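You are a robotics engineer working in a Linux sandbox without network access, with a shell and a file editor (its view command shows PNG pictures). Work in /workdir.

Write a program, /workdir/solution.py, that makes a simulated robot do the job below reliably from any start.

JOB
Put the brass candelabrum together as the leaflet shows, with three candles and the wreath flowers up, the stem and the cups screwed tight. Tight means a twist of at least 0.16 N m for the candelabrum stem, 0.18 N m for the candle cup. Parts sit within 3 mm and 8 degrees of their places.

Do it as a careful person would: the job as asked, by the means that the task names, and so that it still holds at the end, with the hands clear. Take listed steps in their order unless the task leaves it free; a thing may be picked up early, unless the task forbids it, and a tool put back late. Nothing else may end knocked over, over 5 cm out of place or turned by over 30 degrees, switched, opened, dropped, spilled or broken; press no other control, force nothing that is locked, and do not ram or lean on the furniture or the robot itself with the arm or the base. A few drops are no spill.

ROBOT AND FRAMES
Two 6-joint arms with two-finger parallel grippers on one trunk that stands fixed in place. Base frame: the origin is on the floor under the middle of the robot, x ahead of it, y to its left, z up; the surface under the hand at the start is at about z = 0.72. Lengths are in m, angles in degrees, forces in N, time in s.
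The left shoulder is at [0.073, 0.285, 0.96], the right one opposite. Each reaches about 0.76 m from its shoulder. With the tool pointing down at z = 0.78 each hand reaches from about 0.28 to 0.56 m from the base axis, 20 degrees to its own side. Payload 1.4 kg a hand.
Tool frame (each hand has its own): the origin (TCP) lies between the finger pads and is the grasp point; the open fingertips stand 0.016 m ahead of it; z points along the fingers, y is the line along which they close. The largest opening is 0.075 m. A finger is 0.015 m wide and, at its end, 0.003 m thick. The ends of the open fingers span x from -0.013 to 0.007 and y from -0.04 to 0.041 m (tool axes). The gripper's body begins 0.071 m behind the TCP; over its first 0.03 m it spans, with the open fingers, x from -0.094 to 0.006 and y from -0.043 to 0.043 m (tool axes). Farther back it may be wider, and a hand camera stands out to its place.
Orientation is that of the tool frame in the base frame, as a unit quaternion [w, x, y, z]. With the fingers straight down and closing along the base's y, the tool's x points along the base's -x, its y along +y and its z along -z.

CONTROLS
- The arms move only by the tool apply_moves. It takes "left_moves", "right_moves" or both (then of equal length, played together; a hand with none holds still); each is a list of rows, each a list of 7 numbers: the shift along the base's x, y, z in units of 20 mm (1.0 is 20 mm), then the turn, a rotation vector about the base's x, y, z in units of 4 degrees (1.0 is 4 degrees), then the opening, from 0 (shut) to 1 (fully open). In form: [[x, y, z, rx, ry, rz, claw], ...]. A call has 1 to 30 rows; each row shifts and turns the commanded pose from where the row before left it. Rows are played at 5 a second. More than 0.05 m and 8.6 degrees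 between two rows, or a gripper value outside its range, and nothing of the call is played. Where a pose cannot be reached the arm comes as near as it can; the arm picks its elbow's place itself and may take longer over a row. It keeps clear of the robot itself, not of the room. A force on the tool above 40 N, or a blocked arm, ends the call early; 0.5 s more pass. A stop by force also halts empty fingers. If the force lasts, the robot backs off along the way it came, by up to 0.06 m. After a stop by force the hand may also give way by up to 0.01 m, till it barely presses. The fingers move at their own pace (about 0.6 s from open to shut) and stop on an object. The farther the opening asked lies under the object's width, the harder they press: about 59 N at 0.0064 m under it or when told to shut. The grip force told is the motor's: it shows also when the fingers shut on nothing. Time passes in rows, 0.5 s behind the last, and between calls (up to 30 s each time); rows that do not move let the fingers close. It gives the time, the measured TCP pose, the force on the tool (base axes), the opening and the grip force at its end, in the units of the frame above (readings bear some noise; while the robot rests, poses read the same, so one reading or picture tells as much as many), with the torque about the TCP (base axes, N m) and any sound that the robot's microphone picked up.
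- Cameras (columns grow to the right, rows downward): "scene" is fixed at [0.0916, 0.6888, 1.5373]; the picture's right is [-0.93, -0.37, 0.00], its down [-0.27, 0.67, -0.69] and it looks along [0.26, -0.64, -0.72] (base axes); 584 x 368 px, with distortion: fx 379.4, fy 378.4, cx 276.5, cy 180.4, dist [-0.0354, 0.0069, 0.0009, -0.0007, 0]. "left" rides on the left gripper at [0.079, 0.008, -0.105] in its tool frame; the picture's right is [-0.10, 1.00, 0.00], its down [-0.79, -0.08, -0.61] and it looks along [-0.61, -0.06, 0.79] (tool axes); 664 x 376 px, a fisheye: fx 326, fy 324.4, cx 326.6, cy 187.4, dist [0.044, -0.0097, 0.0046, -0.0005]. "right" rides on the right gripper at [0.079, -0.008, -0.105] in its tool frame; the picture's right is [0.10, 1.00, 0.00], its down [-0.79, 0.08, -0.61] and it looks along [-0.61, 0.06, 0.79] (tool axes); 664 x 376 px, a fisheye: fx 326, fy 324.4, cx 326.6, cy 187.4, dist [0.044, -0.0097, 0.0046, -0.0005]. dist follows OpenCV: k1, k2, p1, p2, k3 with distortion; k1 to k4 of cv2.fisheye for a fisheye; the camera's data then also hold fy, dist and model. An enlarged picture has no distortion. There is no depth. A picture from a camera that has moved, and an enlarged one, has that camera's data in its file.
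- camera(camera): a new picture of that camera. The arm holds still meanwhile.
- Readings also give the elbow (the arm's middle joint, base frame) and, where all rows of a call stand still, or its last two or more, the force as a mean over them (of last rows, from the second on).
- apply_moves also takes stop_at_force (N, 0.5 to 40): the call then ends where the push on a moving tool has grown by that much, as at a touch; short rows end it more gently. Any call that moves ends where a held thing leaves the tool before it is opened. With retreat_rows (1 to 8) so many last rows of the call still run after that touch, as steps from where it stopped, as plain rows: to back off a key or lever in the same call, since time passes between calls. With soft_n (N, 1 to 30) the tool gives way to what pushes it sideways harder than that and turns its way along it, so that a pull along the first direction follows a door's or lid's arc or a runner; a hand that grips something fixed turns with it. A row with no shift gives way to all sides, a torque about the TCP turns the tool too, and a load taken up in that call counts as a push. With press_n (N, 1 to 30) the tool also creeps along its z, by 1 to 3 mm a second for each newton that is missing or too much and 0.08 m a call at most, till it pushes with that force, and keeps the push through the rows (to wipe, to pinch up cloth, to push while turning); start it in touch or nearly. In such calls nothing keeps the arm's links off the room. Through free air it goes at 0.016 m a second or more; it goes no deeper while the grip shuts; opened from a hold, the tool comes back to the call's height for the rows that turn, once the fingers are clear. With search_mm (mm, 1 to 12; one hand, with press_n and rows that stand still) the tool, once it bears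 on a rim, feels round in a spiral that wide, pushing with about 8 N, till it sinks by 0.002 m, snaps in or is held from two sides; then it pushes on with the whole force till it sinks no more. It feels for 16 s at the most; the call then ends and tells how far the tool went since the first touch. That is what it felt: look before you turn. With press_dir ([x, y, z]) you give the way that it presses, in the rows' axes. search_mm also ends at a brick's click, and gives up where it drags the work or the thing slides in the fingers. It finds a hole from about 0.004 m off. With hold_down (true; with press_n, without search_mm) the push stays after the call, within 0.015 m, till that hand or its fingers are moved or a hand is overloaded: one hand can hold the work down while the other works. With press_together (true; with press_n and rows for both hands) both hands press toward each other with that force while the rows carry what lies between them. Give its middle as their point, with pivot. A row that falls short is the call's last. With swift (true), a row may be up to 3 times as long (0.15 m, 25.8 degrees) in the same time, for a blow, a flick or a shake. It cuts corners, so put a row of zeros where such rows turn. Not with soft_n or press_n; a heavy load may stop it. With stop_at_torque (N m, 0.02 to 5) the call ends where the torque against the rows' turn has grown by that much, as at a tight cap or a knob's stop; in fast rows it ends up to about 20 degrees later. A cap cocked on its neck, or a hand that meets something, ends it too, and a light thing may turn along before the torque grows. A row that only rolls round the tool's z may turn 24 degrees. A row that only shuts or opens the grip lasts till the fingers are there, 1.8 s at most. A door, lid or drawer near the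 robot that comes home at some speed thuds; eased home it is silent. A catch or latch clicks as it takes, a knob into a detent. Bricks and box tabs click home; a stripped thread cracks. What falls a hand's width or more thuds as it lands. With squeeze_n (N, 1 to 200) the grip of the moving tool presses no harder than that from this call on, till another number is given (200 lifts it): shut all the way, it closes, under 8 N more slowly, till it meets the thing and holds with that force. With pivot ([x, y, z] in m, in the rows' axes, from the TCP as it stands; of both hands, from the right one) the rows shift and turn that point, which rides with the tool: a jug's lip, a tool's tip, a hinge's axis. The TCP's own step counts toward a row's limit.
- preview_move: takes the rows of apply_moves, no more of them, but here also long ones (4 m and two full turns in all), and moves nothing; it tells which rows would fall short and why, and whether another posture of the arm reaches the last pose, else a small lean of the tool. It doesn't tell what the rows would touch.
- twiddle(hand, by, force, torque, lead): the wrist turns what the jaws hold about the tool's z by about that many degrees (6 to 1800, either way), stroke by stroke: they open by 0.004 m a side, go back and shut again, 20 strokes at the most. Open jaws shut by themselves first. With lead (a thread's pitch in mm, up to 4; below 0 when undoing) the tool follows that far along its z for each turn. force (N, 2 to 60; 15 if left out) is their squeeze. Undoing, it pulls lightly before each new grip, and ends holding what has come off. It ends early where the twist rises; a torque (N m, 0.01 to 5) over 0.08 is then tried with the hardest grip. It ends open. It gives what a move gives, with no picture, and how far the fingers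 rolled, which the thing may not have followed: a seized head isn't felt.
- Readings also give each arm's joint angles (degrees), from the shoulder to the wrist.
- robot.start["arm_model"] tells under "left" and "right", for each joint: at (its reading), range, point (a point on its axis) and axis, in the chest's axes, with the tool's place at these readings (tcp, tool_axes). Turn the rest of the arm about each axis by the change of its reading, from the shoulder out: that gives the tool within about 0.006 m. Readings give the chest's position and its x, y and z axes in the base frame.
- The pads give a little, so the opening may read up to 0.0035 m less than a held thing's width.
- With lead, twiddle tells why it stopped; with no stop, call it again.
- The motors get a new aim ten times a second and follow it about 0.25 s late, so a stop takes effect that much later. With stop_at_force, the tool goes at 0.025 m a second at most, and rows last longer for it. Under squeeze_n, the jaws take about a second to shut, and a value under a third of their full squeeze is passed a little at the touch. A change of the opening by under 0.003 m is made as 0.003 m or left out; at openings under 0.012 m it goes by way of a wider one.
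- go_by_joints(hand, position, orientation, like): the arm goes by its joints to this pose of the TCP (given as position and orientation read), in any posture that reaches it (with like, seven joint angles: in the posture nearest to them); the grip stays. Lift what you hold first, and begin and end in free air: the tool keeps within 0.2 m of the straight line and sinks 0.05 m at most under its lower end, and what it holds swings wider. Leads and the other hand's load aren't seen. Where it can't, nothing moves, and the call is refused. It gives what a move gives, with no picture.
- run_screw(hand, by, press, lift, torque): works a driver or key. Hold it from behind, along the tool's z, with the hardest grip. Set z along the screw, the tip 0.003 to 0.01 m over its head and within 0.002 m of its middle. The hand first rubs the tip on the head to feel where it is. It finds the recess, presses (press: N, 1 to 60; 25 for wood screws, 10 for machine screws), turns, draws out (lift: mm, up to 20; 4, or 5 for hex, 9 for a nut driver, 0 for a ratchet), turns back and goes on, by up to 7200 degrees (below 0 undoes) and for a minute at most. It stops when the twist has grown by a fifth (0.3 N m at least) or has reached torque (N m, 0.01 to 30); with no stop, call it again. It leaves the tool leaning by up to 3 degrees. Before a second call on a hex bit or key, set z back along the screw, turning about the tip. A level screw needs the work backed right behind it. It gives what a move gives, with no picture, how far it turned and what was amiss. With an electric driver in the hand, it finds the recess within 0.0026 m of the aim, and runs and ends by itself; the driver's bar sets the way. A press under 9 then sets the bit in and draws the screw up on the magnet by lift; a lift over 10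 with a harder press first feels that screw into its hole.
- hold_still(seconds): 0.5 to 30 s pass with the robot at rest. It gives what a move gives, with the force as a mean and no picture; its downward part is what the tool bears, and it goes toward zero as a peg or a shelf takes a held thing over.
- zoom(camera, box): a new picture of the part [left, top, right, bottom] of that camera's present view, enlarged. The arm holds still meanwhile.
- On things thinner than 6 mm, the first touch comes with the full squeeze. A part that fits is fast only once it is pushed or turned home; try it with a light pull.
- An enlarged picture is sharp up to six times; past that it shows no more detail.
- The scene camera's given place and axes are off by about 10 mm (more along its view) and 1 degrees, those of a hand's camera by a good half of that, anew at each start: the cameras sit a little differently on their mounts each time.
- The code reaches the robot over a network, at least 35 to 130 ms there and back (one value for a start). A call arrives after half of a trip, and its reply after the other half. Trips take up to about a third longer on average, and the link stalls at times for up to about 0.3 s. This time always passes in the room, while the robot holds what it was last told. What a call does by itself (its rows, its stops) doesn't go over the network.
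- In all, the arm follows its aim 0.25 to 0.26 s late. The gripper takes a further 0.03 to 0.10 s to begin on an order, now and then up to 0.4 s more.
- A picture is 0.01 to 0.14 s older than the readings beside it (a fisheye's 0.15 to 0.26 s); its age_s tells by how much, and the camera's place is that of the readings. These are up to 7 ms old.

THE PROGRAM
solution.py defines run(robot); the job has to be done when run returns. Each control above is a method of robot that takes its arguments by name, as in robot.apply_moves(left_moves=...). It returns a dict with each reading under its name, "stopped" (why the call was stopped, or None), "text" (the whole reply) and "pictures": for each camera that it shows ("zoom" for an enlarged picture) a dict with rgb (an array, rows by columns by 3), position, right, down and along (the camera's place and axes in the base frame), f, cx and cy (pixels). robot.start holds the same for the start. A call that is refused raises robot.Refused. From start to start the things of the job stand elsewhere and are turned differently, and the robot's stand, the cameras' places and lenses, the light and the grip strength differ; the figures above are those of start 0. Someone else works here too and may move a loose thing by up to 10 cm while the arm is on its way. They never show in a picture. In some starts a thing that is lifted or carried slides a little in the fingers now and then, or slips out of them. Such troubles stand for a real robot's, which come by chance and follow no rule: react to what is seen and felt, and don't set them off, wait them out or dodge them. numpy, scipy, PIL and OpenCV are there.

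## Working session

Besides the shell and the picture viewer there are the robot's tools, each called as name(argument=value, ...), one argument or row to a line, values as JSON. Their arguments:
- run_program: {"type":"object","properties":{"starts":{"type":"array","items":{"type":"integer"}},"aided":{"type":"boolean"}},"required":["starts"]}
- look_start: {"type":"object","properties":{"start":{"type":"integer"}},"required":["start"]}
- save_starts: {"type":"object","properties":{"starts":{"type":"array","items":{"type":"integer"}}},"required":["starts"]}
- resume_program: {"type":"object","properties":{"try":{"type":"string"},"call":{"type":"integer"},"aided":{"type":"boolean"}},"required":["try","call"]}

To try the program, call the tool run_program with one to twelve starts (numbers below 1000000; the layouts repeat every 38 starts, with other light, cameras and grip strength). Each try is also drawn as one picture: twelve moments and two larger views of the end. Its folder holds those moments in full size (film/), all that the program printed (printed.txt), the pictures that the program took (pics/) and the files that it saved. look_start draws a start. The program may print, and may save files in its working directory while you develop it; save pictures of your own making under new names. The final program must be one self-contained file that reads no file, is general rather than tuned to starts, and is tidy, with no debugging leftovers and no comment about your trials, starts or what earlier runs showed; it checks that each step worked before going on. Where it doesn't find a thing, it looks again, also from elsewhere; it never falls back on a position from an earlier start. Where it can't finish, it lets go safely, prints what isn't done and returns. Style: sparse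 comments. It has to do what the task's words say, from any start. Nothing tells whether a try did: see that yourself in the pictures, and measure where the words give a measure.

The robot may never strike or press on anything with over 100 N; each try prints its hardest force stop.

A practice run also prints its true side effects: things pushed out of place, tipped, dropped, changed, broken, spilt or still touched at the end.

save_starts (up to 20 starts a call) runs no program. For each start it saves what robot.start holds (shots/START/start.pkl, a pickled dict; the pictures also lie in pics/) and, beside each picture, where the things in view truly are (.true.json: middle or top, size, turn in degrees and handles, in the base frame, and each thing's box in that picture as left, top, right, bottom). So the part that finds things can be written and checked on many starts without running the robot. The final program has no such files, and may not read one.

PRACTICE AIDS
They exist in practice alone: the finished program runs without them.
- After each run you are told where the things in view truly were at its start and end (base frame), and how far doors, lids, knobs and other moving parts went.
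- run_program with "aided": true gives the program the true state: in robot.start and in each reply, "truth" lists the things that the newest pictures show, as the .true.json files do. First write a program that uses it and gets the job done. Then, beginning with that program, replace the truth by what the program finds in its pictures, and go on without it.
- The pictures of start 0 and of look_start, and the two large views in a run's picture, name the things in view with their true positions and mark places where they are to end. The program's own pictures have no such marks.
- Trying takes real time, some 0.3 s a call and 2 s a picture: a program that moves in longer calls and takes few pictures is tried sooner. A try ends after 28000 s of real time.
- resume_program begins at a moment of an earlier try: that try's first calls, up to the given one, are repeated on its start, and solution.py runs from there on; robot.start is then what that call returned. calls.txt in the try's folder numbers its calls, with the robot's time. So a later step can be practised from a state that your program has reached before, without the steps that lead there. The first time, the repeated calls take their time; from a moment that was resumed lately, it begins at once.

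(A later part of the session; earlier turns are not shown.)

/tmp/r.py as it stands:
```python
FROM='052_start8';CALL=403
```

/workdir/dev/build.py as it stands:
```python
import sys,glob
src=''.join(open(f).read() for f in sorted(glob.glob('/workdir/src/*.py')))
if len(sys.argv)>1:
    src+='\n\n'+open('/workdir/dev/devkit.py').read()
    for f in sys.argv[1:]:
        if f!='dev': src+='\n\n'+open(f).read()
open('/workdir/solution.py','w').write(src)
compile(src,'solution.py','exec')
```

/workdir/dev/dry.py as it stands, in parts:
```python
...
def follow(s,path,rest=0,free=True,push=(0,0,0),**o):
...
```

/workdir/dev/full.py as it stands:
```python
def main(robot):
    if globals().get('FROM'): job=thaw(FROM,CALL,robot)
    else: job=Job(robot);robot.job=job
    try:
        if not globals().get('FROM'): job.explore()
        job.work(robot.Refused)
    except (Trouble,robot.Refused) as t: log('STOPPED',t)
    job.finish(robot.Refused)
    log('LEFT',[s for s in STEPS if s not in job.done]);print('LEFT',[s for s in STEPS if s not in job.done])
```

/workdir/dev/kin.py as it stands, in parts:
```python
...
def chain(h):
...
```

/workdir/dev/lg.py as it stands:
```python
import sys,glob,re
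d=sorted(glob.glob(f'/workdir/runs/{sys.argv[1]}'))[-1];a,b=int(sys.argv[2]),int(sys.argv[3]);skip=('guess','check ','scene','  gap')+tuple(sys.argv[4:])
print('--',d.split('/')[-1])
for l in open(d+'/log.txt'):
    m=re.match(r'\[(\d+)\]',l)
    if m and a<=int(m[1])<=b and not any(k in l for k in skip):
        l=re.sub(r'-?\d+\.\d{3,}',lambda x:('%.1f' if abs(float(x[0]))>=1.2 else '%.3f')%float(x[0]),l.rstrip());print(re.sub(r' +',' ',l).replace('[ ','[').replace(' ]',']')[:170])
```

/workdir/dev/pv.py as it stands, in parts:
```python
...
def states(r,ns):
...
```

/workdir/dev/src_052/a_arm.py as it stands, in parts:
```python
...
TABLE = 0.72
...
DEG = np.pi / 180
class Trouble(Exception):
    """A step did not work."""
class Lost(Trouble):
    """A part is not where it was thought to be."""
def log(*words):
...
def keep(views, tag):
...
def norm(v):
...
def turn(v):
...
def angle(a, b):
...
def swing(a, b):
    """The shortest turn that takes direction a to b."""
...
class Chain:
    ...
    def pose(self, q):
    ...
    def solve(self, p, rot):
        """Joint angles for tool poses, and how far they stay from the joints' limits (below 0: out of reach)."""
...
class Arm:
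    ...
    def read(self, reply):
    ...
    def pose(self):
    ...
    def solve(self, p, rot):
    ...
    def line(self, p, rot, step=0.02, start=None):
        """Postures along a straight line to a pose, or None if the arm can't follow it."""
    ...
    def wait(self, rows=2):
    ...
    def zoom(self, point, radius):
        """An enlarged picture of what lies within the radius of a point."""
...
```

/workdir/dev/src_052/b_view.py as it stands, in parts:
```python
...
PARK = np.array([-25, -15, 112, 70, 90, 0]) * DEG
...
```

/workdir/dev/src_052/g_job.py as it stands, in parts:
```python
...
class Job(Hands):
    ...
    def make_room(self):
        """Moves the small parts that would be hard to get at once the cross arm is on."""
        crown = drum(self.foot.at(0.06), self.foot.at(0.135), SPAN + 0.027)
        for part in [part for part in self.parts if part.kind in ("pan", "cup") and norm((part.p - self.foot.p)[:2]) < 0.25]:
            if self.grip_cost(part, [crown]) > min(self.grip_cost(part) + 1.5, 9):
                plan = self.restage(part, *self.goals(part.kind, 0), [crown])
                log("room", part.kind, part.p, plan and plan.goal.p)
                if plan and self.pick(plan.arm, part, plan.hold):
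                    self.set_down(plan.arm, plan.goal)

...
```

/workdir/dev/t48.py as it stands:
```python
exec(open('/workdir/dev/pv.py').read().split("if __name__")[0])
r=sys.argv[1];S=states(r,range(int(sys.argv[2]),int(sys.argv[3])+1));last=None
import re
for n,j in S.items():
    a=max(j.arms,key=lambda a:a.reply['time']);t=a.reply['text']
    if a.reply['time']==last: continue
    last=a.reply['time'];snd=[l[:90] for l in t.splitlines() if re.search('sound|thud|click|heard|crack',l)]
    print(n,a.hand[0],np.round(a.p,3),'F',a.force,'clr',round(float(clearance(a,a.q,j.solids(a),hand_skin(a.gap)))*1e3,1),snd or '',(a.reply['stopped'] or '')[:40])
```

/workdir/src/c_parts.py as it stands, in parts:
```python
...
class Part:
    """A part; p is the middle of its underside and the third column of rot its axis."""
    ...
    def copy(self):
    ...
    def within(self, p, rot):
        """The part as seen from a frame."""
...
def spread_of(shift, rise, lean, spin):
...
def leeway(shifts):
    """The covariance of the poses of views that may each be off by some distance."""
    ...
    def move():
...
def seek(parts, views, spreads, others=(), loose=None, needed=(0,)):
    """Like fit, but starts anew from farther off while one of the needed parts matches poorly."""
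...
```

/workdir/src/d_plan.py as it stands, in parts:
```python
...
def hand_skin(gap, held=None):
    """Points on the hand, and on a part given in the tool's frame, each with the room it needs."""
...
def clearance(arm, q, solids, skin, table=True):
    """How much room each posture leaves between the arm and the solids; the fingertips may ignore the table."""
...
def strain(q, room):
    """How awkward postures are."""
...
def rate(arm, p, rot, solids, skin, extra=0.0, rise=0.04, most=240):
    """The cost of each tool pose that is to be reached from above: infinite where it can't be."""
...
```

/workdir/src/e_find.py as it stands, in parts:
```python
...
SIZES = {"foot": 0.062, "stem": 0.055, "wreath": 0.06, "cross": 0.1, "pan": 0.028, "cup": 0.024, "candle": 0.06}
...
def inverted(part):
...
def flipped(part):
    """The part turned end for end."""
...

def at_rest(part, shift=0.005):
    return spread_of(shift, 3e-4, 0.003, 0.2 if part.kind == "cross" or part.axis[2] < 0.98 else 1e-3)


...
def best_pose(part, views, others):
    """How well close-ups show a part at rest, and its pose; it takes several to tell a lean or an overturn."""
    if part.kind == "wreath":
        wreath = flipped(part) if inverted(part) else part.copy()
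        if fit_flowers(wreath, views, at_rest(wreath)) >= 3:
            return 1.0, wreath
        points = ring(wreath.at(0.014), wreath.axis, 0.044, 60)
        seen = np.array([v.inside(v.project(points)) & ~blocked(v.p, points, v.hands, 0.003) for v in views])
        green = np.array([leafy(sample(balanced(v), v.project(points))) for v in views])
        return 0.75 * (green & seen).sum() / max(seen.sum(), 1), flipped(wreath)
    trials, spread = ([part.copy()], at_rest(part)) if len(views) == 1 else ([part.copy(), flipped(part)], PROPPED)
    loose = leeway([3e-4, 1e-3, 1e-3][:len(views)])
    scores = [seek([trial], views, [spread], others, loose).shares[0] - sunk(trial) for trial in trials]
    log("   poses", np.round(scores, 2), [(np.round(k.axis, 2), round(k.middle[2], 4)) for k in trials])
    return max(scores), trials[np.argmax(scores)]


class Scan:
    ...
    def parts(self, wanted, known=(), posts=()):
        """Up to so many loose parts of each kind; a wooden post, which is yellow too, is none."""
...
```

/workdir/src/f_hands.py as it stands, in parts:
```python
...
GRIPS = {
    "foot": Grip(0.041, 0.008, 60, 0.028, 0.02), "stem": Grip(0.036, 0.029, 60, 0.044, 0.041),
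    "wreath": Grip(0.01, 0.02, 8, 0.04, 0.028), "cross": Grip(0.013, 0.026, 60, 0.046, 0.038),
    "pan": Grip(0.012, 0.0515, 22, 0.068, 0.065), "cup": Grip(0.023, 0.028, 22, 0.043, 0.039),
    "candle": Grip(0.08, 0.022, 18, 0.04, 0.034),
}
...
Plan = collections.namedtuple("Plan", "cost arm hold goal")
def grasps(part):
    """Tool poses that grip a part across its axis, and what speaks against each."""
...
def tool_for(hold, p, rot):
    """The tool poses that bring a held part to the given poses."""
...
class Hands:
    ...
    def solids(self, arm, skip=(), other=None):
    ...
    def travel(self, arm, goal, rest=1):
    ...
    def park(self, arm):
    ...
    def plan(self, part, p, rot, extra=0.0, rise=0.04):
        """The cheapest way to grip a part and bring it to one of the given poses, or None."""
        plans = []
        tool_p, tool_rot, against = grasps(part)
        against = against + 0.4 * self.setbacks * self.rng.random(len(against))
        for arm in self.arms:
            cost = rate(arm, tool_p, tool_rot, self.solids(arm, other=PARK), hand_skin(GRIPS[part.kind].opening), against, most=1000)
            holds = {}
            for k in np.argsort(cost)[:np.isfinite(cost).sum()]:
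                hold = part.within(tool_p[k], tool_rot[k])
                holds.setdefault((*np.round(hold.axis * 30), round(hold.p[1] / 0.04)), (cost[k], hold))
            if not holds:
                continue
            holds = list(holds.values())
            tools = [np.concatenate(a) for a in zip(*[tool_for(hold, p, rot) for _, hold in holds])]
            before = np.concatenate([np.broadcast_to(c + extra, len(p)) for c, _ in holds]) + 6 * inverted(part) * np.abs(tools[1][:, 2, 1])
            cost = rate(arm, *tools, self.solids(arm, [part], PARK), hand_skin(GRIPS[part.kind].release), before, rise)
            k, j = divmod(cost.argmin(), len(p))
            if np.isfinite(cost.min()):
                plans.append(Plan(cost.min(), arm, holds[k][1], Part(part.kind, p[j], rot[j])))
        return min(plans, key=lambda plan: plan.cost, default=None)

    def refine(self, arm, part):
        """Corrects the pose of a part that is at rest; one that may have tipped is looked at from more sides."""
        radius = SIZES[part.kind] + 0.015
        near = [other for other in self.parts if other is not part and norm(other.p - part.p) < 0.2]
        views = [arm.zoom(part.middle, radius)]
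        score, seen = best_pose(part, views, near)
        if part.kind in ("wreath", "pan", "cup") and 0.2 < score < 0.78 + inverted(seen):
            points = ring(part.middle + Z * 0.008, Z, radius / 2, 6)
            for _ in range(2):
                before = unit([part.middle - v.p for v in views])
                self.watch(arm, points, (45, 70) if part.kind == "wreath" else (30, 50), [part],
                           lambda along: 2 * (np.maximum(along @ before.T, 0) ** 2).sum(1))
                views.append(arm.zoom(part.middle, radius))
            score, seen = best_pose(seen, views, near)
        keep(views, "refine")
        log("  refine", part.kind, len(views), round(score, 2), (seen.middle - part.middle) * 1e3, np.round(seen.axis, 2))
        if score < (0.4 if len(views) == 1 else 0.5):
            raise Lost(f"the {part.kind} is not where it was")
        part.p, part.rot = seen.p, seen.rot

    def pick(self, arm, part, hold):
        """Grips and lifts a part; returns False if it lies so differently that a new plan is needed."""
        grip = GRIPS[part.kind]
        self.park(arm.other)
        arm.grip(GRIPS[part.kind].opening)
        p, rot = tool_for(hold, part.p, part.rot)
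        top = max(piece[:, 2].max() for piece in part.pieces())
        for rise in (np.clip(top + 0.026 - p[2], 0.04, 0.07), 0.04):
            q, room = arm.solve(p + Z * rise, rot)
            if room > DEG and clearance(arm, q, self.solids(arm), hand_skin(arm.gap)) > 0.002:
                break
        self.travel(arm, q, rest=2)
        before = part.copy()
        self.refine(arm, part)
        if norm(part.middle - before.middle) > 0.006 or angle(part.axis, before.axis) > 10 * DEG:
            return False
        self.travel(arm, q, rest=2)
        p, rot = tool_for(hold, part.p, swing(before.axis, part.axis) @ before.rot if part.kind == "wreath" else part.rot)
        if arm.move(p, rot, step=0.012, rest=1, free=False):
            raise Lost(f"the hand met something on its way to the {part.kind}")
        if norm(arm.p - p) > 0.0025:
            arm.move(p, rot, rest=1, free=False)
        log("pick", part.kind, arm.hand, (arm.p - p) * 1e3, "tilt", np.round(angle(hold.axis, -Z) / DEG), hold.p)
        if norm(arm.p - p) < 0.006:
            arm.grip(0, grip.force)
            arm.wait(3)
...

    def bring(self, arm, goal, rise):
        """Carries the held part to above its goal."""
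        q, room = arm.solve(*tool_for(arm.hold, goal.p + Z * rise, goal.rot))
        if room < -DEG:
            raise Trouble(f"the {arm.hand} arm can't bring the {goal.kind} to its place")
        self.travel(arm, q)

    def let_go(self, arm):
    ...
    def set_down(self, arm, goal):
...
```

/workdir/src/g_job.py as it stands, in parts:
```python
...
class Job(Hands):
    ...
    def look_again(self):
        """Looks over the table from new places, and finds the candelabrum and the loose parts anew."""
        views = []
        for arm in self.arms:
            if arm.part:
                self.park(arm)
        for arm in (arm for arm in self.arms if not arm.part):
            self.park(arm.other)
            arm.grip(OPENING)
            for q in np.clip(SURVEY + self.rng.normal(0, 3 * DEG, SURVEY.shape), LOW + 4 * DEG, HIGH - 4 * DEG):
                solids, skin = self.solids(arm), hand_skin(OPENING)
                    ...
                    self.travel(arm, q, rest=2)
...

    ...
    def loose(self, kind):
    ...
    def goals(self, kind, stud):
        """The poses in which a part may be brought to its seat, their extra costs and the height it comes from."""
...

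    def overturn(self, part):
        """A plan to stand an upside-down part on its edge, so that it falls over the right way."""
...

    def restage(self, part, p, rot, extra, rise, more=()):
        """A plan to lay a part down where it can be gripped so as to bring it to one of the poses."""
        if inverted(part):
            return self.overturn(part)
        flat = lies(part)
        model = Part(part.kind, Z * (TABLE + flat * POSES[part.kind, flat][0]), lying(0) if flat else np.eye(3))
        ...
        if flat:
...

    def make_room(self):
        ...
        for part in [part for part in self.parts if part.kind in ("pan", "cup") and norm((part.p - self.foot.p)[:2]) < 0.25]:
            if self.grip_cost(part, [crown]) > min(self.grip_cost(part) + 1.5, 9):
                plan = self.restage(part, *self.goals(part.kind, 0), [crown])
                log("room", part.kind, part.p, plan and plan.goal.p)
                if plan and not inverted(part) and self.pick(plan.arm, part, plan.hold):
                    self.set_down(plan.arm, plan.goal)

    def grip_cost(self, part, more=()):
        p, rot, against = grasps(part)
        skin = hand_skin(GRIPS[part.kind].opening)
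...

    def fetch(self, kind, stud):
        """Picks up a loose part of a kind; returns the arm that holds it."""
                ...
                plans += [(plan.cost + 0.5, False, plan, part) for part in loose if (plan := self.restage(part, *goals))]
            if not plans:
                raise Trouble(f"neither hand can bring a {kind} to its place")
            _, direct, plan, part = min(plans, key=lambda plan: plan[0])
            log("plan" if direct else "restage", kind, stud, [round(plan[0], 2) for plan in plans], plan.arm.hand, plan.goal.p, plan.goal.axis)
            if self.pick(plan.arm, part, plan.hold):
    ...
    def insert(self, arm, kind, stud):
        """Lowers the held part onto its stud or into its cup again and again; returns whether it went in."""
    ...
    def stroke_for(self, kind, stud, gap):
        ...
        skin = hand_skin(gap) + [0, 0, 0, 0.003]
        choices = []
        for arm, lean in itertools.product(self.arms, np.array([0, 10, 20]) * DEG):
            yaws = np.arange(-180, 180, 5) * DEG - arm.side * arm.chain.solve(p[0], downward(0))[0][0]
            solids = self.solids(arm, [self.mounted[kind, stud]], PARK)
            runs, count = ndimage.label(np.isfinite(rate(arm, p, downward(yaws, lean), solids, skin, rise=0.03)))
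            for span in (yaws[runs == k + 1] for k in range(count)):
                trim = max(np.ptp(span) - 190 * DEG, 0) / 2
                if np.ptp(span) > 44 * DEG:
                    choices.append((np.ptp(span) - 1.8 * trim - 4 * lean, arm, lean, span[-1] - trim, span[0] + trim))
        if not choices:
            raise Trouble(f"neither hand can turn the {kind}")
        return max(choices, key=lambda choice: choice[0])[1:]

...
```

```bash
cd /workdir && cat > /tmp/ed5.py <<'EOF'
import sys;sys.path.insert(0,'dev');from ed import *
G='g_job';F='f_hands'
sub('e_find','''def at_rest(part, shift=0.005):
    return spread_of(shift, 3e-4,''','''def at_rest(part, shift=0.005, rise=3e-4):
    return spread_of(shift, rise,''')
sub('e_find','([part.copy()], at_rest(part)) if','([part.copy()], at_rest(part, 0.004, 0.001)) if')
sub(F,' + 6 * inverted(part) * np.abs(tools[1][:, 2, 1])','')
cut(F,'        p, rot = tool_for(hold, part.p, swing(before.axis','    def bring(','''        p, rot = tool_for(hold, part.p, swing(before.axis, part.axis) @ before.rot if part.kind != "cross" else part.rot)
        if arm.line(p, rot) is None:
            return False
        arm.origin = part.copy()
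        self.seize(arm, part, hold, p - Z * 0.004 * inverted(part), rot)
        arm.follow(arm.solve(p + np.outer([0.008, 0.016, 0.024, 0.032, 0.04], Z), np.tile(rot, (5, 1, 1)))[0], rest=1)
        return True

    def seize(self, arm, part, hold, p, rot):
        """Moves the open hand to a pose, shuts it on a part and notes how that is held."""
        grip = GRIPS[part.kind]
        for _ in range(3):
            if arm.move(p, rot, step=0.012, rest=1) or norm(arm.p - p) > 0.009:
                raise Lost(f"the hand met something on its way to the {part.kind}")
            log("pick", part.kind, arm.hand, (arm.p - p) * 1e3, "tilt", np.round(angle(hold.axis, -Z) / DEG), hold.p)
            if norm(arm.p - p) < 0.0025:
                break
        arm.grip(0, grip.force)
        arm.wait(3)
        log("  gap", arm.gap, arm.grip_force)
        if not -0.004 < arm.gap - grip.width < (0.011 if part.kind == "wreath" else 0.004):
            raise Lost(f"the fingers missed the {part.kind}")
        seen = part.within(*arm.pose)
        spin = swing(seen.axis, seen.axis * [1, part.kind == "wreath", 1])
        centre = seen.at(grip.height) * [1, 0, 1] + Y * hold.at(grip.height)[1]
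        arm.part, arm.hold = part, Part(part.kind, centre - spin @ seen.axis * grip.height, spin @ seen.rot)

    def meeting(self, giver, taker, n=30000):
        """A hold for the taker, a posture for the giver that offers it, and the one that the taker sets out from."""
        part, model = giver.part, Part(giver.part.kind, Z)
        p, rot, against = grasps(model)
        k = self.rng.choice(np.flatnonzero(against < against.min() + 0.2), n)
        at = self.rng.uniform([0.26, -0.2, 0.92], [0.46, 0.2, 1.12], (n, 3))
        turned = Rotation.random(n, random_state=self.rng).as_matrix()
        tool_p, tool_rot = at + np.einsum("nij,nj->ni", turned, p[k] - model.p), turned @ rot[k]
        give, give_room = giver.solve(*tool_for(giver.hold, at, turned))
        take, take_room = taker.solve(np.array([tool_p, tool_p - 0.05 * tool_rot[:, :, 2]]), tool_rot)
        usable = np.flatnonzero(np.minimum(give_room, take_room.min(0)) > 6 * DEG)
        cost = strain(give, give_room) + strain(take, take_room).max(0) + 3 * against[k]
        for j in usable[np.argsort(cost[usable])][:300]:
            if (clearance(giver, give[j], self.solids(giver), hand_skin(giver.gap, giver.hold)) > 0.03
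                    and clearance(taker, take[:, j], self.solids(taker, [part], give[j]), hand_skin(GRIPS[part.kind].opening)).min() > 0):
                return model.within(p[k[j]], rot[k[j]]), give[j], take[1, j]
        raise Trouble(f"the {part.kind} can't be passed from hand to hand")

    def hand_over(self, giver):
        """Passes the held part to the other hand, which takes it from its upper side; returns that arm."""
        part, taker = giver.part, giver.other
        hold, give, take = self.meeting(giver, taker)
        self.travel(giver, give, rest=2)
        taker.grip(GRIPS[part.kind].opening)
        self.travel(taker, take, rest=2)
        views = [arm.zoom(part.middle, SIZES[part.kind] + 0.015) for arm in (taker, giver)]
        keep(views, "over")
        if seek([part], views, [spread_of(0.003, 0.003, 0.08, 0.08)], loose=leeway([1e-5, 0.002])).shares[0] < 0.35:
            raise Lost(f"the {part.kind} is not to be seen in the hand")
        log("  over", (part.within(*giver.pose).p - giver.hold.p) * 1e3, part.within(*giver.pose).axis)
        self.seize(taker, part, hold, *tool_for(hold, part.p, part.rot))
        taker.origin = giver.origin
        self.let_go(giver)
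        taker.wait()
        return taker

''')
sub(F,'''        grip = GRIPS[part.kind]
        self.park(arm.other)
''','''        self.park(arm.other)
''')
sub(F,'''    def refine(self, arm''','''    def grip_plan(self, part, more=()):
        """The cheapest way to grip a part, wherever it is to go."""
        p, rot, against = grasps(part)
        skin = hand_skin(GRIPS[part.kind].opening)
        cost = np.array([rate(arm, p, rot, [*self.solids(arm, other=PARK), *more], skin, against) for arm in self.arms])
        side, k = divmod((cost + 0.4 * self.setbacks * self.rng.random(cost.shape)).argmin(), len(p))
        return Plan(cost[side, k], self.arms[side], part.within(p[k], rot[k]), None)

    def refine(self, arm''')
cut(G,'    def overturn(','    def restage(','')
sub(G,'''        if inverted(part):
            return self.overturn(part)
''','')
sub(G,'if plan and not inverted(part) and self.pick','if plan and self.pick')
cut(G,'    def grip_cost(','    def fetch(','')
sub(G,'self.grip_cost(part, [crown]) > min(self.grip_cost(part) + 1.5, 9)','self.grip_plan(part, [crown]).cost > min(self.grip_plan(part).cost + 1.5, 9)')
sub(G,'''            if not plans:
                raise Trouble(f"neither''','''            plans = plans or [(plan.cost, False, plan, part) for part in loose if (plan := self.grip_plan(part)).cost < np.inf]
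            if not plans:
                raise Trouble(f"neither''')
sub(G,'plan.arm.hand, plan.goal.p, plan.goal.axis)','plan.arm.hand, plan.goal and (plan.goal.p, plan.goal.axis))')
sub(G,'''                self.set_down(plan.arm, plan.goal)
                if inverted(plan.arm.origin):
                    self.look_again()
''','''                if plan.goal is None:
                    return self.hand_over(plan.arm)
                self.set_down(plan.arm, plan.goal)
''')
EOF
python3 /tmp/ed5.py; cat > /tmp/a.py <<'EOF'
import sys;sys.argv=[''];__name__='x';exec(open('dev/pv.py').read())
import time
j=states('058_start8',[602])[602];j.setbacks=0
pan=j.loose('pan')[0];print(pan.p,pan.axis)
for a in j.arms: a.motor=PARK-a.zero-a.slack
print(j.plan(pan,*j.goals('pan',1)),j.restage(pan,*j.goals('pan',1)))
for kind in('pan','cup','wreath'):
  if kind!='pan':
    j.parts.remove(pan);pan=flipped(Part(kind,[.33,.25,TABLE]));j.parts.append(pan)
  pl=j.grip_plan(pan);print(kind,pl.cost,pl.arm.hand,pl.hold.p,pl.hold.axis)
  a=pl.arm;a.part,a.hold,a.gap=pan,pl.hold,GRIPS[kind].width
  for i in range(3):
    t=time.time()
    try: h,g,k=j.meeting(a,a.other);print(round(time.time()-t,1),h.axis,np.round(g/DEG),np.round(k/DEG),a.chain.pose(g)[0])
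    except Trouble as e: print(e,time.time()-t)
  a.part=a.hold=None
EOF
python3 /tmp/a.py
```

```text
[ 0.471  -0.1186  0.7304] [-0.0002  0.0002 -1.    ]
None None
pan 0.4551007840936354 right [ 0.     -0.      0.0051] [-0. -0.  1.]
the pan can't be passed from hand to hand 1.0392603874206543
the pan can't be passed from hand to hand 0.9407334327697754
the pan can't be passed from hand to hand 0.8634505271911621
cup 0.20744283837539393 left [ 0.     0.    -0.013] [0. 0. 1.]
the cup can't be passed from hand to hand 0.2982757091522217
the cup can't be passed from hand to hand 0.31136226654052734
the cup can't be passed from hand to hand 0.5571599006652832
wreath 1.480904586826237 left [0.     0.0473 0.0097] [ 0.     -0.2419  0.9703]
the wreath can't be passed from hand to hand 1.626326322555542
the wreath can't be passed from hand to hand 1.5477960109710693
the wreath can't be passed from hand to hand 1.7351019382476807
```

```bash
cd /workdir && cat >> /tmp/a.py <<'EOF'
EOF
cat > /tmp/b.py <<'EOF'
import sys;sys.argv=[''];__name__='x';exec(open('dev/pv.py').read())
self=states('058_start8',[602])[602];self.setbacks=0
part=self.loose('pan')[0]
for a in self.arms: a.motor=PARK-a.zero-a.slack
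pl=self.grip_plan(part);giver=pl.arm;taker=giver.other;giver.part,giver.hold,giver.gap=part,pl.hold,.0515
n=30000;model=Part('pan',Z)
p, rot, against = grasps(model)
k = self.rng.choice(np.flatnonzero(against < against.min() + 0.2), n)
at = self.rng.uniform([0.26, -0.2, 0.92], [0.46, 0.2, 1.12], (n, 3))
turned = Rotation.random(n, random_state=self.rng).as_matrix()
tool_p, tool_rot = at + np.einsum("nij,nj->ni", turned, p[k] - model.p), turned @ rot[k]
give, give_room = giver.solve(*tool_for(giver.hold, at, turned))
take, take_room = taker.solve(np.array([tool_p, tool_p - 0.05 * tool_rot[:, :, 2]]), tool_rot)
usable = np.flatnonzero(np.minimum(give_room, take_room.min(0)) > 6 * DEG);print(len(usable))
cost = strain(give, give_room) + strain(take, take_room).max(0) + 3 * against[k]
for j in usable[np.argsort(cost[usable])][:25]:
    print(round(cost[j],2),at[j],np.round(turned[j][:,2],2),round(clearance(giver, give[j], self.solids(giver), hand_skin(giver.gap, giver.hold)),3),clearance(taker, take[:, j], self.solids(taker, [part], give[j]), hand_skin(.068)),round(abs(giver.chain.pose(give[j])[1][:,1]@tool_rot[j][:,1]),2))
EOF
python3 /tmp/b.py
```

```text
60
1.37 [ 0.3153 -0.071   1.0886] [ 0.26  0.96 -0.13] 0.024 [-0.0082  0.024 ] 1.0
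1.38 [ 0.4031 -0.0515  1.1133] [-0.17  0.91 -0.39] 0.024 [-0.0116  0.024 ] 0.77
1.39 [ 0.3691 -0.1899  1.1018] [ 0.36  0.82 -0.44] 0.024 [-0.0117  0.024 ] 0.87
1.42 [ 0.4002 -0.1501  0.9451] [-0.03  0.78 -0.63] 0.024 [-0.012   0.0179] 0.5
1.42 [ 0.3826 -0.0564  1.1012] [-0.05  0.95 -0.31] 0.024 [-0.0079  0.024 ] 0.5
1.43 [ 0.2818 -0.1713  0.9922] [ 0.1   0.88 -0.46] 0.024 [-0.0114  0.0143] 0.77
1.43 [ 0.3047 -0.1724  0.9666] [-0.05  0.7  -0.71] 0.024 [-0.0071  0.0104] 0.17
1.43 [0.3622 0.0294 1.1063] [ 0.17  0.96 -0.23] 0.024 [-0.0127  0.0141] 0.87
1.43 [ 0.3807 -0.1267  1.0305] [-0.1   0.92 -0.39] 0.024 [-0.0114  0.0143] 0.77
1.48 [ 0.3628 -0.1661  1.1096] [ 0.31  0.84 -0.44] 0.024 [-0.009   0.0137] 1.0
1.49 [0.3329 0.0499 1.0461] [-0.04  0.88 -0.48] 0.024 [-0.0127  0.0142] 0.64
1.49 [0.2778 0.0285 1.0154] [-0.16  0.79 -0.59] 0.024 [-0.0022  0.0137] 0.0
1.5 [0.3135 0.0042 1.1116] [0.27 0.96 0.08] 0.024 [-0.0022  0.0137] 0.0
1.5 [ 0.3134 -0.1732  1.001 ] [ 0.27  0.7  -0.66] 0.024 [-0.0113  0.0137] 0.98
1.51 [0.2859 0.0071 0.972 ] [ 0.04  0.98 -0.21] 0.024 [-0.0111  0.024 ] 0.5
1.52 [0.408  0.027  1.0862] [ 0.23  0.97 -0.04] 0.024 [-0.0115  0.0143] 0.77
1.53 [ 0.3041 -0.0898  0.9755] [-0.15  0.78 -0.61] 0.024 [-0.012   0.0173] 0.5
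1.54 [ 0.3712 -0.0998  1.0138] [ 0.42  0.76 -0.49] 0.024 [-0.0106  0.0199] 0.64
1.54 [ 0.4389 -0.0777  1.0865] [ 0.37  0.75 -0.56] 0.024 [-0.003   0.0205] 0.17
1.55 [ 0.4588 -0.0375  1.0586] [ 0.08  0.82 -0.57] 0.024 [-0.0086  0.0223] 1.0
1.56 [0.455  0.0934 1.0727] [-0.1   0.88 -0.46] 0.024 [-0.0115  0.0143] 0.77
1.57 [0.3196 0.053  1.0471] [ 0.49  0.83 -0.26] 0.024 [-0.0113  0.0137] 0.98
1.57 [ 0.3112 -0.0707  0.9473] [-0.22  0.89 -0.39] 0.024 [-0.0101  0.024 ] 0.64
1.57 [0.3225 0.0223 1.0015] [-0.47  0.82 -0.34] 0.024 [-0.0122  0.0138] 0.94
1.57 [0.4595 0.0694 1.1158] [0.04 0.99 0.1 ] 0.024 [-0.0116  0.024 ] 0.77
```

```bash
cd /workdir && cat > /tmp/ed6.py <<'EOF'
import sys;sys.path.insert(0,'dev');from ed import *
F='f_hands'
sub(F,'turned = Rotation.random(n, random_state=self.rng).as_matrix()','turned = swing(Z, self.rng.normal(Y * taker.side, 0.5, (n, 3))) @ turn(Z * self.rng.uniform(-np.pi, np.pi, (n, 1)))')
cut(F,'        for j in usable[np.argsort(cost[usable])][:300]:','    def hand_over','''        choices = []
        for j in usable[np.argsort(cost[usable])][:600]:
            free = clearance(taker, take[:, j], self.solids(taker, [part], give[j]), hand_skin(GRIPS[part.kind].opening))
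            if free[0] > -0.008 and free[1] > 0.008 and clearance(giver, give[j], self.solids(giver), hand_skin(giver.gap, giver.hold)) > 0.02:
                choices.append((cost[j] - 200 * min(free[0], 0.002), j))
        log("  meeting", len(usable), len(choices), min(choices, default=0))
        if not choices:
            raise Trouble(f"the {part.kind} can't be passed from hand to hand")
        j = min(choices)[1]
        return model.within(p[k[j]], rot[k[j]]), give[j], take[1, j]

''')
sub(F,'def meeting(self, giver, taker, n=30000)','def meeting(self, giver, taker, n=50000)')
EOF
python3 /tmp/ed6.py; python3 /tmp/a.py; echo "FROM='058_start8';CALL=601" > /tmp/r.py; python3 dev/build.py dev/jkit.py dev/full.py /tmp/r.py
```

```text
[ 0.471  -0.1186  0.7304] [-0.0002  0.0002 -1.    ]
None None
pan 0.4551007840936354 right [ 0.     -0.      0.0051] [-0. -0.  1.]
  meeting 698 145 (np.float64(0.9517906649991796), np.int64(17794))
7.6 [ 0.  0. -1.] [ 25. -21. 133. -12.  24. -65.] [ 19.  -7. 134. -48.  21.  46.] [ 0.3169 -0.0321  1.1195]
  meeting 780 147 (np.float64(0.9085391091616961), np.int64(27105))
7.0 [ 0.  0. -1.] [ 16. -17. 125.  -3.  22. -10.] [ 27.  -2. 144. -67.  22. -70.] [ 0.3291 -0.0675  1.1113]
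  meeting 715 137 (np.float64(1.1563786497370774), np.int64(35957))
8.0 [ 0.1736  0.     -0.9848] [ 16.  -6. 132. -17.  28.   9.] [ 24.   7. 144. -70.  21. -44.] [ 0.3526 -0.0578  1.0351]
cup 0.20744283837539393 left [ 0.     0.    -0.013] [0. 0. 1.]
  meeting 441 0 0
the cup can't be passed from hand to hand 4.581854820251465
  meeting 476 1 (np.float64(3.1710815675560795), np.int64(46588))
4.8 [-0.342   0.     -0.9397] [ 29.  25. 117. -78.  49.  49.] [ 4. 31. 58. 80. 29. 37.] [ 0.4358 -0.0597  1.0911]
  meeting 476 2 (np.float64(2.7723406436856592), np.int64(24426))
4.8 [-0.342   0.     -0.9397] [ 20.  -2. 134. -61.  25.  -0.] [ 18.  -3. 128. -32.  33.  69.] [0.3729 0.0285 1.1093]
wreath 1.480904586826237 left [0.     0.0473 0.0097] [ 0.     -0.2419  0.9703]
  meeting 1125 224 (np.float64(1.9127265138966512), np.int64(6428))
8.8 [ 0.866  -0.121  -0.4851] [15.  5. 83. 51. 51. 34.] [ 47.  -7. 113.   9.  71. -44.] [0.3955 0.0817 1.1238]
  meeting 1114 238 (np.float64(1.9367571775903758), np.int64(31805))
5.6 [ 0.866  -0.121  -0.4851] [-3. 23. 93. 73. 37. 23.] [ 64.  10. 114.  -3.  87. -22.] [0.3719 0.1717 0.9994]
  meeting 1142 270 (np.float64(1.9401119514429994), np.int64(17935))
5.8 [ 0.866  -0.121  -0.4851] [15. 12. 81. 59. 48. 30.] [ 54.  -9. 127.  -7.  85. -35.] [0.3878 0.0765 1.0894]
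```

```bash
cd /workdir && python3 - <<'EOF'
import sys;sys.path.insert(0,'dev');from ed import *
sub('f_hands','''        k = self.rng.choice(np.flatnonzero(against < against.min() + 0.2), n)''','''        k = self.rng.choice(np.flatnonzero(np.isfinite(against) & (rot[:, 2, 2] < -0.9)), n)''')
EOF
echo "FROM='052_start8';CALL=403" > /tmp/r.py; python3 dev/build.py dev/jkit.py dev/full.py /tmp/r.py
```

```text
(no output)
```

resume_program(
  try="052_start8",
  call=403,
  aided=true,
)

```text
start 8: the program ran to its end; ended at 2463 s after 697 calls; force stops 0; side effects: none; picture: runs/059_start8/film.png
truly, at the start (base frame, m): candelabrum foot middle [0.33, -0.024, 0.738], turned -77.0 degrees; box wreath middle [0.344, 0.234, 0.73], turned 128.0 degrees; cross arm middle [0.462, 0.414, 0.771], turned 10.0 degrees; drip pan middle [0.284, -0.148, 0.726], turned 169.0 degrees; table candle middle [0.495, -0.18, 0.783], turned -87.0 degrees; drip pan middle [0.411, -0.271, 0.728], turned 8.0 degrees; table candle middle [0.499, -0.255, 0.783], turned -87.0 degrees; drip pan middle [0.456, -0.413, 0.726], turned -121.0 degrees; table candle middle [0.503, -0.33, 0.783], turned -87.0 degrees; candelabrum stem middle [0.504, 0.297, 0.734], turned -44.0 degrees; candle cup middle [0.445, 0.06, 0.734], turned -81.0 degrees; candle cup middle [0.511, -0.075, 0.734], turned -119.0 degrees; candle cup middle [0.448, -0.009, 0.734], turned -172.0 degrees; drip pan board middle [0.365, -0.261, 0.731], turned -91.0 degrees; candle block middle [0.499, -0.255, 0.733], turned -87.0 degrees; branch stand middle [0.462, 0.414, 0.759], turned -80.0 degrees
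truly, at the end (base frame, m): candelabrum foot middle [0.313, -0.04, 0.738], turned -99.0 degrees; box wreath middle [0.313, -0.04, 0.736], turned 113.0 degrees; cross arm middle [0.313, -0.04, 0.806], turned -104.0 degrees; drip pan middle [0.336, 0.045, 0.819], turned -83.0 degrees; table candle middle [0.495, -0.18, 0.783], turned -87.0 degrees; drip pan middle [0.313, -0.039, 0.843], turned 38.0 degrees; table candle middle [0.499, -0.255, 0.783], turned -87.0 degrees; drip pan middle [0.291, -0.125, 0.819], turned 7.0 degrees; table candle middle [0.503, -0.33, 0.783], turned -87.0 degrees; candelabrum stem middle [0.313, -0.04, 0.796], turned 30.0 degrees; candle cup middle [0.313, -0.04, 0.858], turned 15.0 degrees; candle cup middle [0.291, -0.126, 0.834], turned 15.0 degrees; candle cup middle [0.335, 0.045, 0.834], turned 70.0 degrees; grooved post middle [0.37, 0.57, 0.784], turned 0.0 degrees; fork middle [0.195, -0.601, 0.766], turned 0.0 degrees; drip pan board middle [0.365, -0.261, 0.731], turned -91.0 degrees
LEFT [('cup', -1), ('candle', 1), ('candle', -1), ('candle', 0)]
```

```bash
cd /workdir && python3 dev/lg.py 059_start8 400 1200 guess check watch measure peck down stroke poses tighten | cut -c1-170
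```

```text
-- 059_start8
[403] plan cup 1 [np.float64(1.75), np.float64(2.26)] left (array([0.331, -0.107 , 0.821]), array([0., 0., 1.]))
[412] refine cup 3 0.73 [5.2 -2.5 -1.163] [0.47 0.88 -0.01]
[414] pick cup left [1.5 0.285 1.9] tilt 45.0 [-0.016 0. 0.024]
[435] !! setback ('pan', 1) the pan is not to be seen at its place
[505] candelabrum 0.78 [-0.148 0.344 -2.2]
[517] restage pan 1 [np.float64(0.43)] right None
[527] refine pan 3 0.84 [-0.842 0.003 1.8] [0. -0.01 -1.]
[529] pick pan right [-1.8 -1.8 2.4] tilt 170.0 [-0.000 0. 0.005]
[530] pick pan right [-1.8 -1.8 2.3] tilt 170.0 [-0.000 0. 0.005]
[531] pick pan right [-1.7 -1.5 2.1] tilt 170.0 [-0.000 0. 0.005]
[534] !! setback ('pan', 1) the pan slipped out
[599] candelabrum 0.82 [0.331 0.708 -0.106]
[599] restage pan 1 [np.float64(0.38)] right None
[607] refine pan 3 0.87 [0.431 -2.0 1.3] [0. -0. -1.]
[609] pick pan right [-1.4 -1.5 2.5] tilt 180.0 [-0. -0. 0.005]
[610] pick pan right [-1.48 -1.053 2.1] tilt 180.0 [-0. -0. 0.005]
[611] pick pan right [-1.054 -0.930 2.5] tilt 180.0 [-0. -0. 0.005]
[614] meeting 282 98 (np.float64(1.039), np.int64(39963))
[619] over [-0.649 1.3 2.1] [-0.011 0.01 1.000]
[620] pick pan left [-1.2 1.8 1.9] tilt 10.0 [0.002 -0. 0.015]
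[621] pick pan left [-0.388 1.051 1.198] tilt 10.0 [0.002 -0. 0.015]
[684] sits pan [0.303 0.193 0.772] 1.2
[684] == done ('pan', 1)
[684] plan cup 1 [np.float64(2.26), np.float64(1.78)] left (array([0.332, -0.107, 0.822]), array([0., 0., 1.]))
[688] refine cup 1 0.92 [3.1 1.8 -1.2] [0.46 0.89 -0.]
[689] pick cup left [-2.2 -1.6 -0.093] tilt 45.0 [-0.016 -0. 0.024]
[690] pick cup left [-0.149 -2.0 0.650] tilt 45.0 [-0.016 -0. 0.024]
[705] sits pan [0.499 0.426 0.182] 0.5
[725] screw cup 1 right 131 -59 0
[770] == done ('cup', 1)
[770] plan cup -1 [np.float64(0.85)] left (array([0.307, 0.067, 0.825]), array([0., 0., 1.]))
[774] refine cup 1 0.97 [1.013 -0.646 0.652] [0.88 -0.48 -0.]
[776] pick cup left [-2.0 1.194 -0.185] tilt 75.0 [0.022 0. 0.008]
[787] sits pan [-0.278 0.189 0.281] 0.3
[802] screw cup -1 left 51 -139 0
[848] !! setback ('cup', -1) the cup is not on its stud
[912] candelabrum 0.65 [-18.7 -16.8 -0.478]
[912] !! setback ('cup', -1) neither hand can bring a cup to its place
[974] candelabrum 0.71 [-0.044 -0.081 0.369]
[974] !! setback ('cup', -1) no loose cup is to be seen
[1036] candelabrum 0.72 [-0.057 0.210 -0.913]
[1036] !! setback ('cup', -1) no loose cup is to be seen
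[1098] candelabrum 0.73 [-0.029 -0.235 0.305]
[1098] !! setback ('cup', -1) no loose cup is to be seen
[1098] STOPPED no loose cup is to be seen
[1100] LEFT [('cup', -1), ('candle', 1), ('candle', -1), ('candle', 0)]
[1100] wall {'zoom': (77, 85), 'camera': (167, 151), 'apply_moves': (453, 1570)} rows 4972 compute 168
```

```bash
cd /workdir; python3 dev/lg.py 059_start8 725 915 guess check watch measure peck down poses | cut -c1-170; python3 dev/t48.py 059_start8 828 849 | cut -c1-150; python3 dev/tr.py 059_start8 foot 720 850 | cut -c1-150
```

```text
-- 059_start8
[725] screw cup 1 right 131 -59 0
[733] stroke False 190 0.028 [0.04 -0.03 0.04] [4. 1.9 -1.] [-0.3 -1. -1.2]
[738] stroke False 379 0.028 [-0.03 0.01 0.08] [3.1 3.3 0.3] [-1.3 0.6 0.6]
[743] stroke False 568 0.028 [0.06 -0.08 0.06] [3.5 1.1 1.5] [-0.5 0.2 1.2]
[748] stroke False 758 0.028 [-0.16 0.2 0.04] [4.2 3. -0.3] [-0.4 -0.6 0.2]
[753] stroke False 948 0.028 [0.12 -0.06 0.03] [3.6 1.1 -0.7] [-0.2 -0.2 -0.7]
[758] stroke True 1109 0.028 [-0.17 0.04 -0.13] [-5. -0.9 0.7] [-0.8 -1.3 -1.9]
[764] tighten True 7.5 0.028 [-0.08 0.07 -0.02] [-0.7 -0.6 0.1]
[768] tighten True 0.2 0.028 [-0.1 0.05 0.] [-1.6 -0.8 -0.8]
[770] == done ('cup', 1)
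[770] plan cup -1 [np.float64(0.85)] left (array([0.307, 0.067, 0.825]), array([0., 0., 1.]))
[774] refine cup 1 0.97 [1.013 -0.646 0.652] [0.88 -0.48 -0.]
[776] pick cup left [-2.0 1.194 -0.185] tilt 75.0 [0.022 0. 0.008]
[787] sits pan [-0.278 0.189 0.281] 0.3
[802] screw cup -1 left 51 -139 0
[810] stroke False 190 0.028 [-0.15 0.05 0.07] [2.4 -2.9 -0.5] [-0.5 -0.9 -0.1]
[815] stroke False 379 0.028 [-0.12 0.11 0.04] [3. -3.2 0.4] [0.3 -0. 0.1]
[820] stroke False 570 0.028 [0.07 0.23 0.04] [5. -4.9 -0.3] [-0.9 -1. -1.1]
[825] stroke False 760 0.029 [0.08 0.24 0.02] [1.6 -1.3 0.3] [-1.2 -1.4 -1.]
[830] stroke False 950 0.028 [-0.07 0.22 0.04] [3.1 -3.9 -0.9] [-1.3 -1.3 -0.7]
[835] stroke True 1091 0.028 [-0.04 0.26 -0.03] [-0.8 2.8 0.5] [-0.8 -2.4 0.4]
[839] tighten True 5.1 0.027 [0.05 0.22 0.05] [0. 0.9 0.2]
[843] tighten False 35.0 0.028 [0.2 0.48 0.41] [5.4 -6.5 1.4]
[848] !! setback ('cup', -1) the cup is not on its stud
[912] candelabrum 0.65 [-18.7 -16.8 -0.478]
[912] !! setback ('cup', -1) neither hand can bring a cup to its place
828 l [0.308 0.069 0.853] F [0.8 0.8 0.3] clr -3.4  
829 l [0.308 0.069 0.853] F [ 0.2 -0.3 -0.2] clr -3.4  
830 l [0.306 0.066 0.852] F [ 3.1 -3.9 -0.9] clr -2.6  
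831 l [0.307 0.067 0.853] F [ 3.6 -3.6 -0.3] clr 5.0  
832 l [0.308 0.068 0.854] F [ 3.  -2.  -0.3] clr 5.0  
833 l [0.308 0.069 0.854] F [ 2.5 -2.8 -0.3] clr -2.8  
834 l [0.308 0.069 0.854] F [ 4.4 -3.8  0.2] clr -2.8  
835 l [0.307 0.065 0.853] F [-0.8  2.8  0.5] clr -3.6  stopped in row 23 (left hand): the torqu
836 l [0.307 0.065 0.853] F [ 0.5  0.2 -0.6] clr -3.7  
837 l [0.307 0.065 0.853] F [ 0.1  0.3 -0.2] clr -3.7  
838 l [0.307 0.065 0.853] F [-0.7 -0.3  3.3] clr -4.0  
839 l [0.308 0.065 0.853] F [0.  0.9 0.2] clr -2.8  stopped in row 6 (left hand): the torque
840 l [0.308 0.065 0.853] F [ 0.6 -0.6  1.2] clr -2.7  
841 l [0.308 0.065 0.853] F [0.2 0.  1. ] clr -2.7  
842 l [0.308 0.065 0.853] F [ 4.  -5.1  1.1] clr -2.8  
843 l [0.319 0.05  0.854] F [ 5.4 -6.5  1.4] clr -11.1  
844 l [0.318 0.05  0.854] F [ 6.  -6.5  0.7] clr -11.0  
845 l [0.315 0.054 0.853] F [ 2.7 -4.   0.3] clr -9.1  
846 l [0.293 0.045 0.86 ] F [-0.6 -8.   0.4] clr 6.4  
847 l [0.305 0.036 0.862] F [-0.1 -6.8 -0.5] clr 5.7  
848 l [0.305 0.036 0.862] F [-0.3 -5.8  0.1] clr 5.7  
849 l [0.305 0.036 0.862] F [ 0.  -5.5 -0.1] clr 5.7  
720 l [ 0.337 -0.104  0.851] 0.0279 [([0.331, -0.024, 0.738], 0)]  
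843 l [0.319 0.05  0.854] 0.0275 [([0.311, -0.042, 0.742], 4)]  
845 l [0.315 0.054 0.853] 0.0436 [([0.313, -0.041, 0.738], 0)]  
```

```bash
cd /workdir && python3 dev/lg.py 059_start8 529 535 guess check watch | cut -c1-170; python3 dev/lg.py 059_start8 611 684 guess check watch poses | cut -c1-170; cat dev/tr.py
```

```text
-- 059_start8
[529] pick pan right [-1.8 -1.8 2.4] tilt 170.0 [-0.000 0. 0.005]
[530] pick pan right [-1.8 -1.8 2.3] tilt 170.0 [-0.000 0. 0.005]
[531] pick pan right [-1.7 -1.5 2.1] tilt 170.0 [-0.000 0. 0.005]
[534] !! setback ('pan', 1) the pan slipped out
-- 059_start8
[611] pick pan right [-1.054 -0.930 2.5] tilt 180.0 [-0. -0. 0.005]
[614] meeting 282 98 (np.float64(1.039), np.int64(39963))
[619] over [-0.649 1.3 2.1] [-0.011 0.01 1.000]
[620] pick pan left [-1.2 1.8 1.9] tilt 10.0 [0.002 -0. 0.015]
[621] pick pan left [-0.388 1.051 1.198] tilt 10.0 [0.002 -0. 0.015]
[634] measure pan 2 [0.87 0.65 0.97] 6.1 sd [0.4 0.4 0.6] hold [-1.3 -0.3 2.4] [1.2 -0.1 -0.2] base [1.8 -0.8 1.] [-0.6 -0.3 -0.2]
[637] measure pan 3 [0.77 0.74 0.95] 3.9 sd [0.3 0.3 0.2] hold [0.4 0.2 -0.5] [-1. 0.5 0.2] base [-0.1 0.3 0.6] [0.1 0.4 0.]
[641] measure pan 2 [0.78 0.6 0.95] 2.9 sd [0.3 0.3 0.2] hold [0.1 0.3 -0.1] [-1. -0. 0.2] base [-0.4 0.2 -0.6] [-0. 0.1 0.1]
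[641] peck [0. 0.] [2.4 -0.9 0.1] [3.6 -5.1 6.6]
[644] measure pan 2 [0.77 0.64 0.95] 2.2 sd [0.3 0.3 0.2] hold [-0.3 0. 0.5] [0. -0. -0.] base [0.1 0.2 0.5] [-0. -0. 0.]
[648] measure pan 2 [0.77 0.71 0.94] 2.3 sd [0.3 0.3 0.2] hold [0.2 0.2 -0.5] [-0.4 -0.6 0.1] base [-0.1 0.3 -0.7] [0. 0.1 -0.]
[648] peck [0.8 -0.3] [-1.8 0.9 -0.1] [3.2 -5. 7.5]
[651] measure pan 2 [0.54 0.57 0.93] 3.4 sd [0.4 0.7 0.3] hold [0.8 0.5 -1.] [-1.4 6. 0.1] base [-0.1 -0.2 0.] [0.1 -0.2 -0.1]
[655] measure pan 2 [0.81 0.77 0.94] 3.3 sd [0.3 0.3 0.2] hold [-0.7 -0.5 0.7] [0.8 -5.7 0.1] base [-0.7 0.2 0.6] [0.1 0.1 0.1]
[655] peck [0.3 -0.1] [0.8 -2.7 0.5] [3.6 -3.5 6.4]
[658] measure pan 2 [0.67 0.59 0.94] 2.6 sd [0.3 0.4 0.2] hold [-0. -0.2 -0.6] [0.2 2.4 -0.1] base [0.1 0.1 0.4] [-0.1 -0. -0.]
[662] measure pan 2 [0.83 0.7 0.94] 2.6 sd [0.3 0.3 0.2] hold [0.1 0.1 0.5] [0.2 -1.8 0.] base [-0. 0.7 -1.] [-0.1 0.2 0.1]
[662] peck [0.5 -0.6] [-1.2 -1.2 0.1] [0.2 -1.7 7.5]
[665] measure pan 2 [0.5 0.57 0.94] 3.0 sd [0.4 0.7 0.3] hold [0.1 0.3 -0.5] [-1.2 4.3 0.1] base [-0.4 -0.8 0.2] [0. -0.2 -0.1]
[669] measure pan 2 [0.83 0.77 0.94] 2.9 sd [0.3 0.3 0.2] hold [-0.2 -0.2 0.6] [0.9 -4.3 -0.] base [0.3 1. -0.6] [-0. 0.2 0.1]
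[669] peck [0.3 -0.8] [-1. -1.1 0.2] [-0.9 0.3 6.8]
[672] measure pan 2 [0.82 0.55 0.95] 3.1 sd [0.3 0.3 0.2] hold [-0.2 -0.1 0.6] [0.5 0.2 -0.1] base [-0.2 -0.8 0.8] [-0. -0.1 -0.1]
[676] measure pan 2 [0.85 0.75 0.93] 2.5 sd [0.3 0.4 0.3] hold [-0. -0. -0.] [0.3 -0.1 -0.1] base [0.1 -0. 0.1] [0.1 0.1 0.]
[676] peck [0.1 -1.] [-0.2 0.6 -10.1] [0.1 -1.1 0.3]
[679] measure pan 2 [0.86 0.68 0.93] 2.1 sd [0.3 0.4 0.3] hold [-0.1 -0.2 0.3] [0.5 -0.1 -0.1] base [-0.5 -0. -0.5] [-0.1 -0. -0.]
[679] down [0.2 0.6 -8.6] [-3.9 7. -1.3]
[684] measure pan 2 [0.9 0.81 0.92] 3.7 sd [0.2 0.4 0.4] hold [0.9 0.8 -2.7] [1.2 0.2 -0.2] base [-0.4 2.1 2.2] [0.2 0.1 0.]
[684] sits pan [0.303 0.193 0.772] 1.2
[684] == done ('pan', 1)
[684] plan cup 1 [np.float64(2.26), np.float64(1.78)] left (array([0.332, -0.107, 0.822]), array([0., 0., 1.]))
exec(open('/workdir/dev/pv.py').read().split("if __name__")[0])
r,name,a,b=sys.argv[1],sys.argv[2],int(sys.argv[3]),int(sys.argv[4]);seen=[];last=None
for n,j in states(r,range(a,b+1)).items():
    arm=max(j.arms,key=lambda a:a.reply['time'])
    if arm.reply['time']==last: continue
    last=arm.reply['time'];new=[]
    for t in arm.reply.get('truth',[]):
        if t['name'].endswith(name):
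            c=np.array(t['centre'])
            if not any(norm(s[0]-c)<.002 and abs(s[1]-t['tilt'])<2 for s in seen): seen.append((c,t['tilt']));new.append((t['centre'],t['tilt']))
    if new: print(n,arm.hand[0],np.round(arm.p,3),arm.gap,new,(arm.reply['stopped'] or '')[:30],[l[:60] for l in arm.reply['text'].splitlines() if 'sound' in l or 'thud' in l] or '')
```

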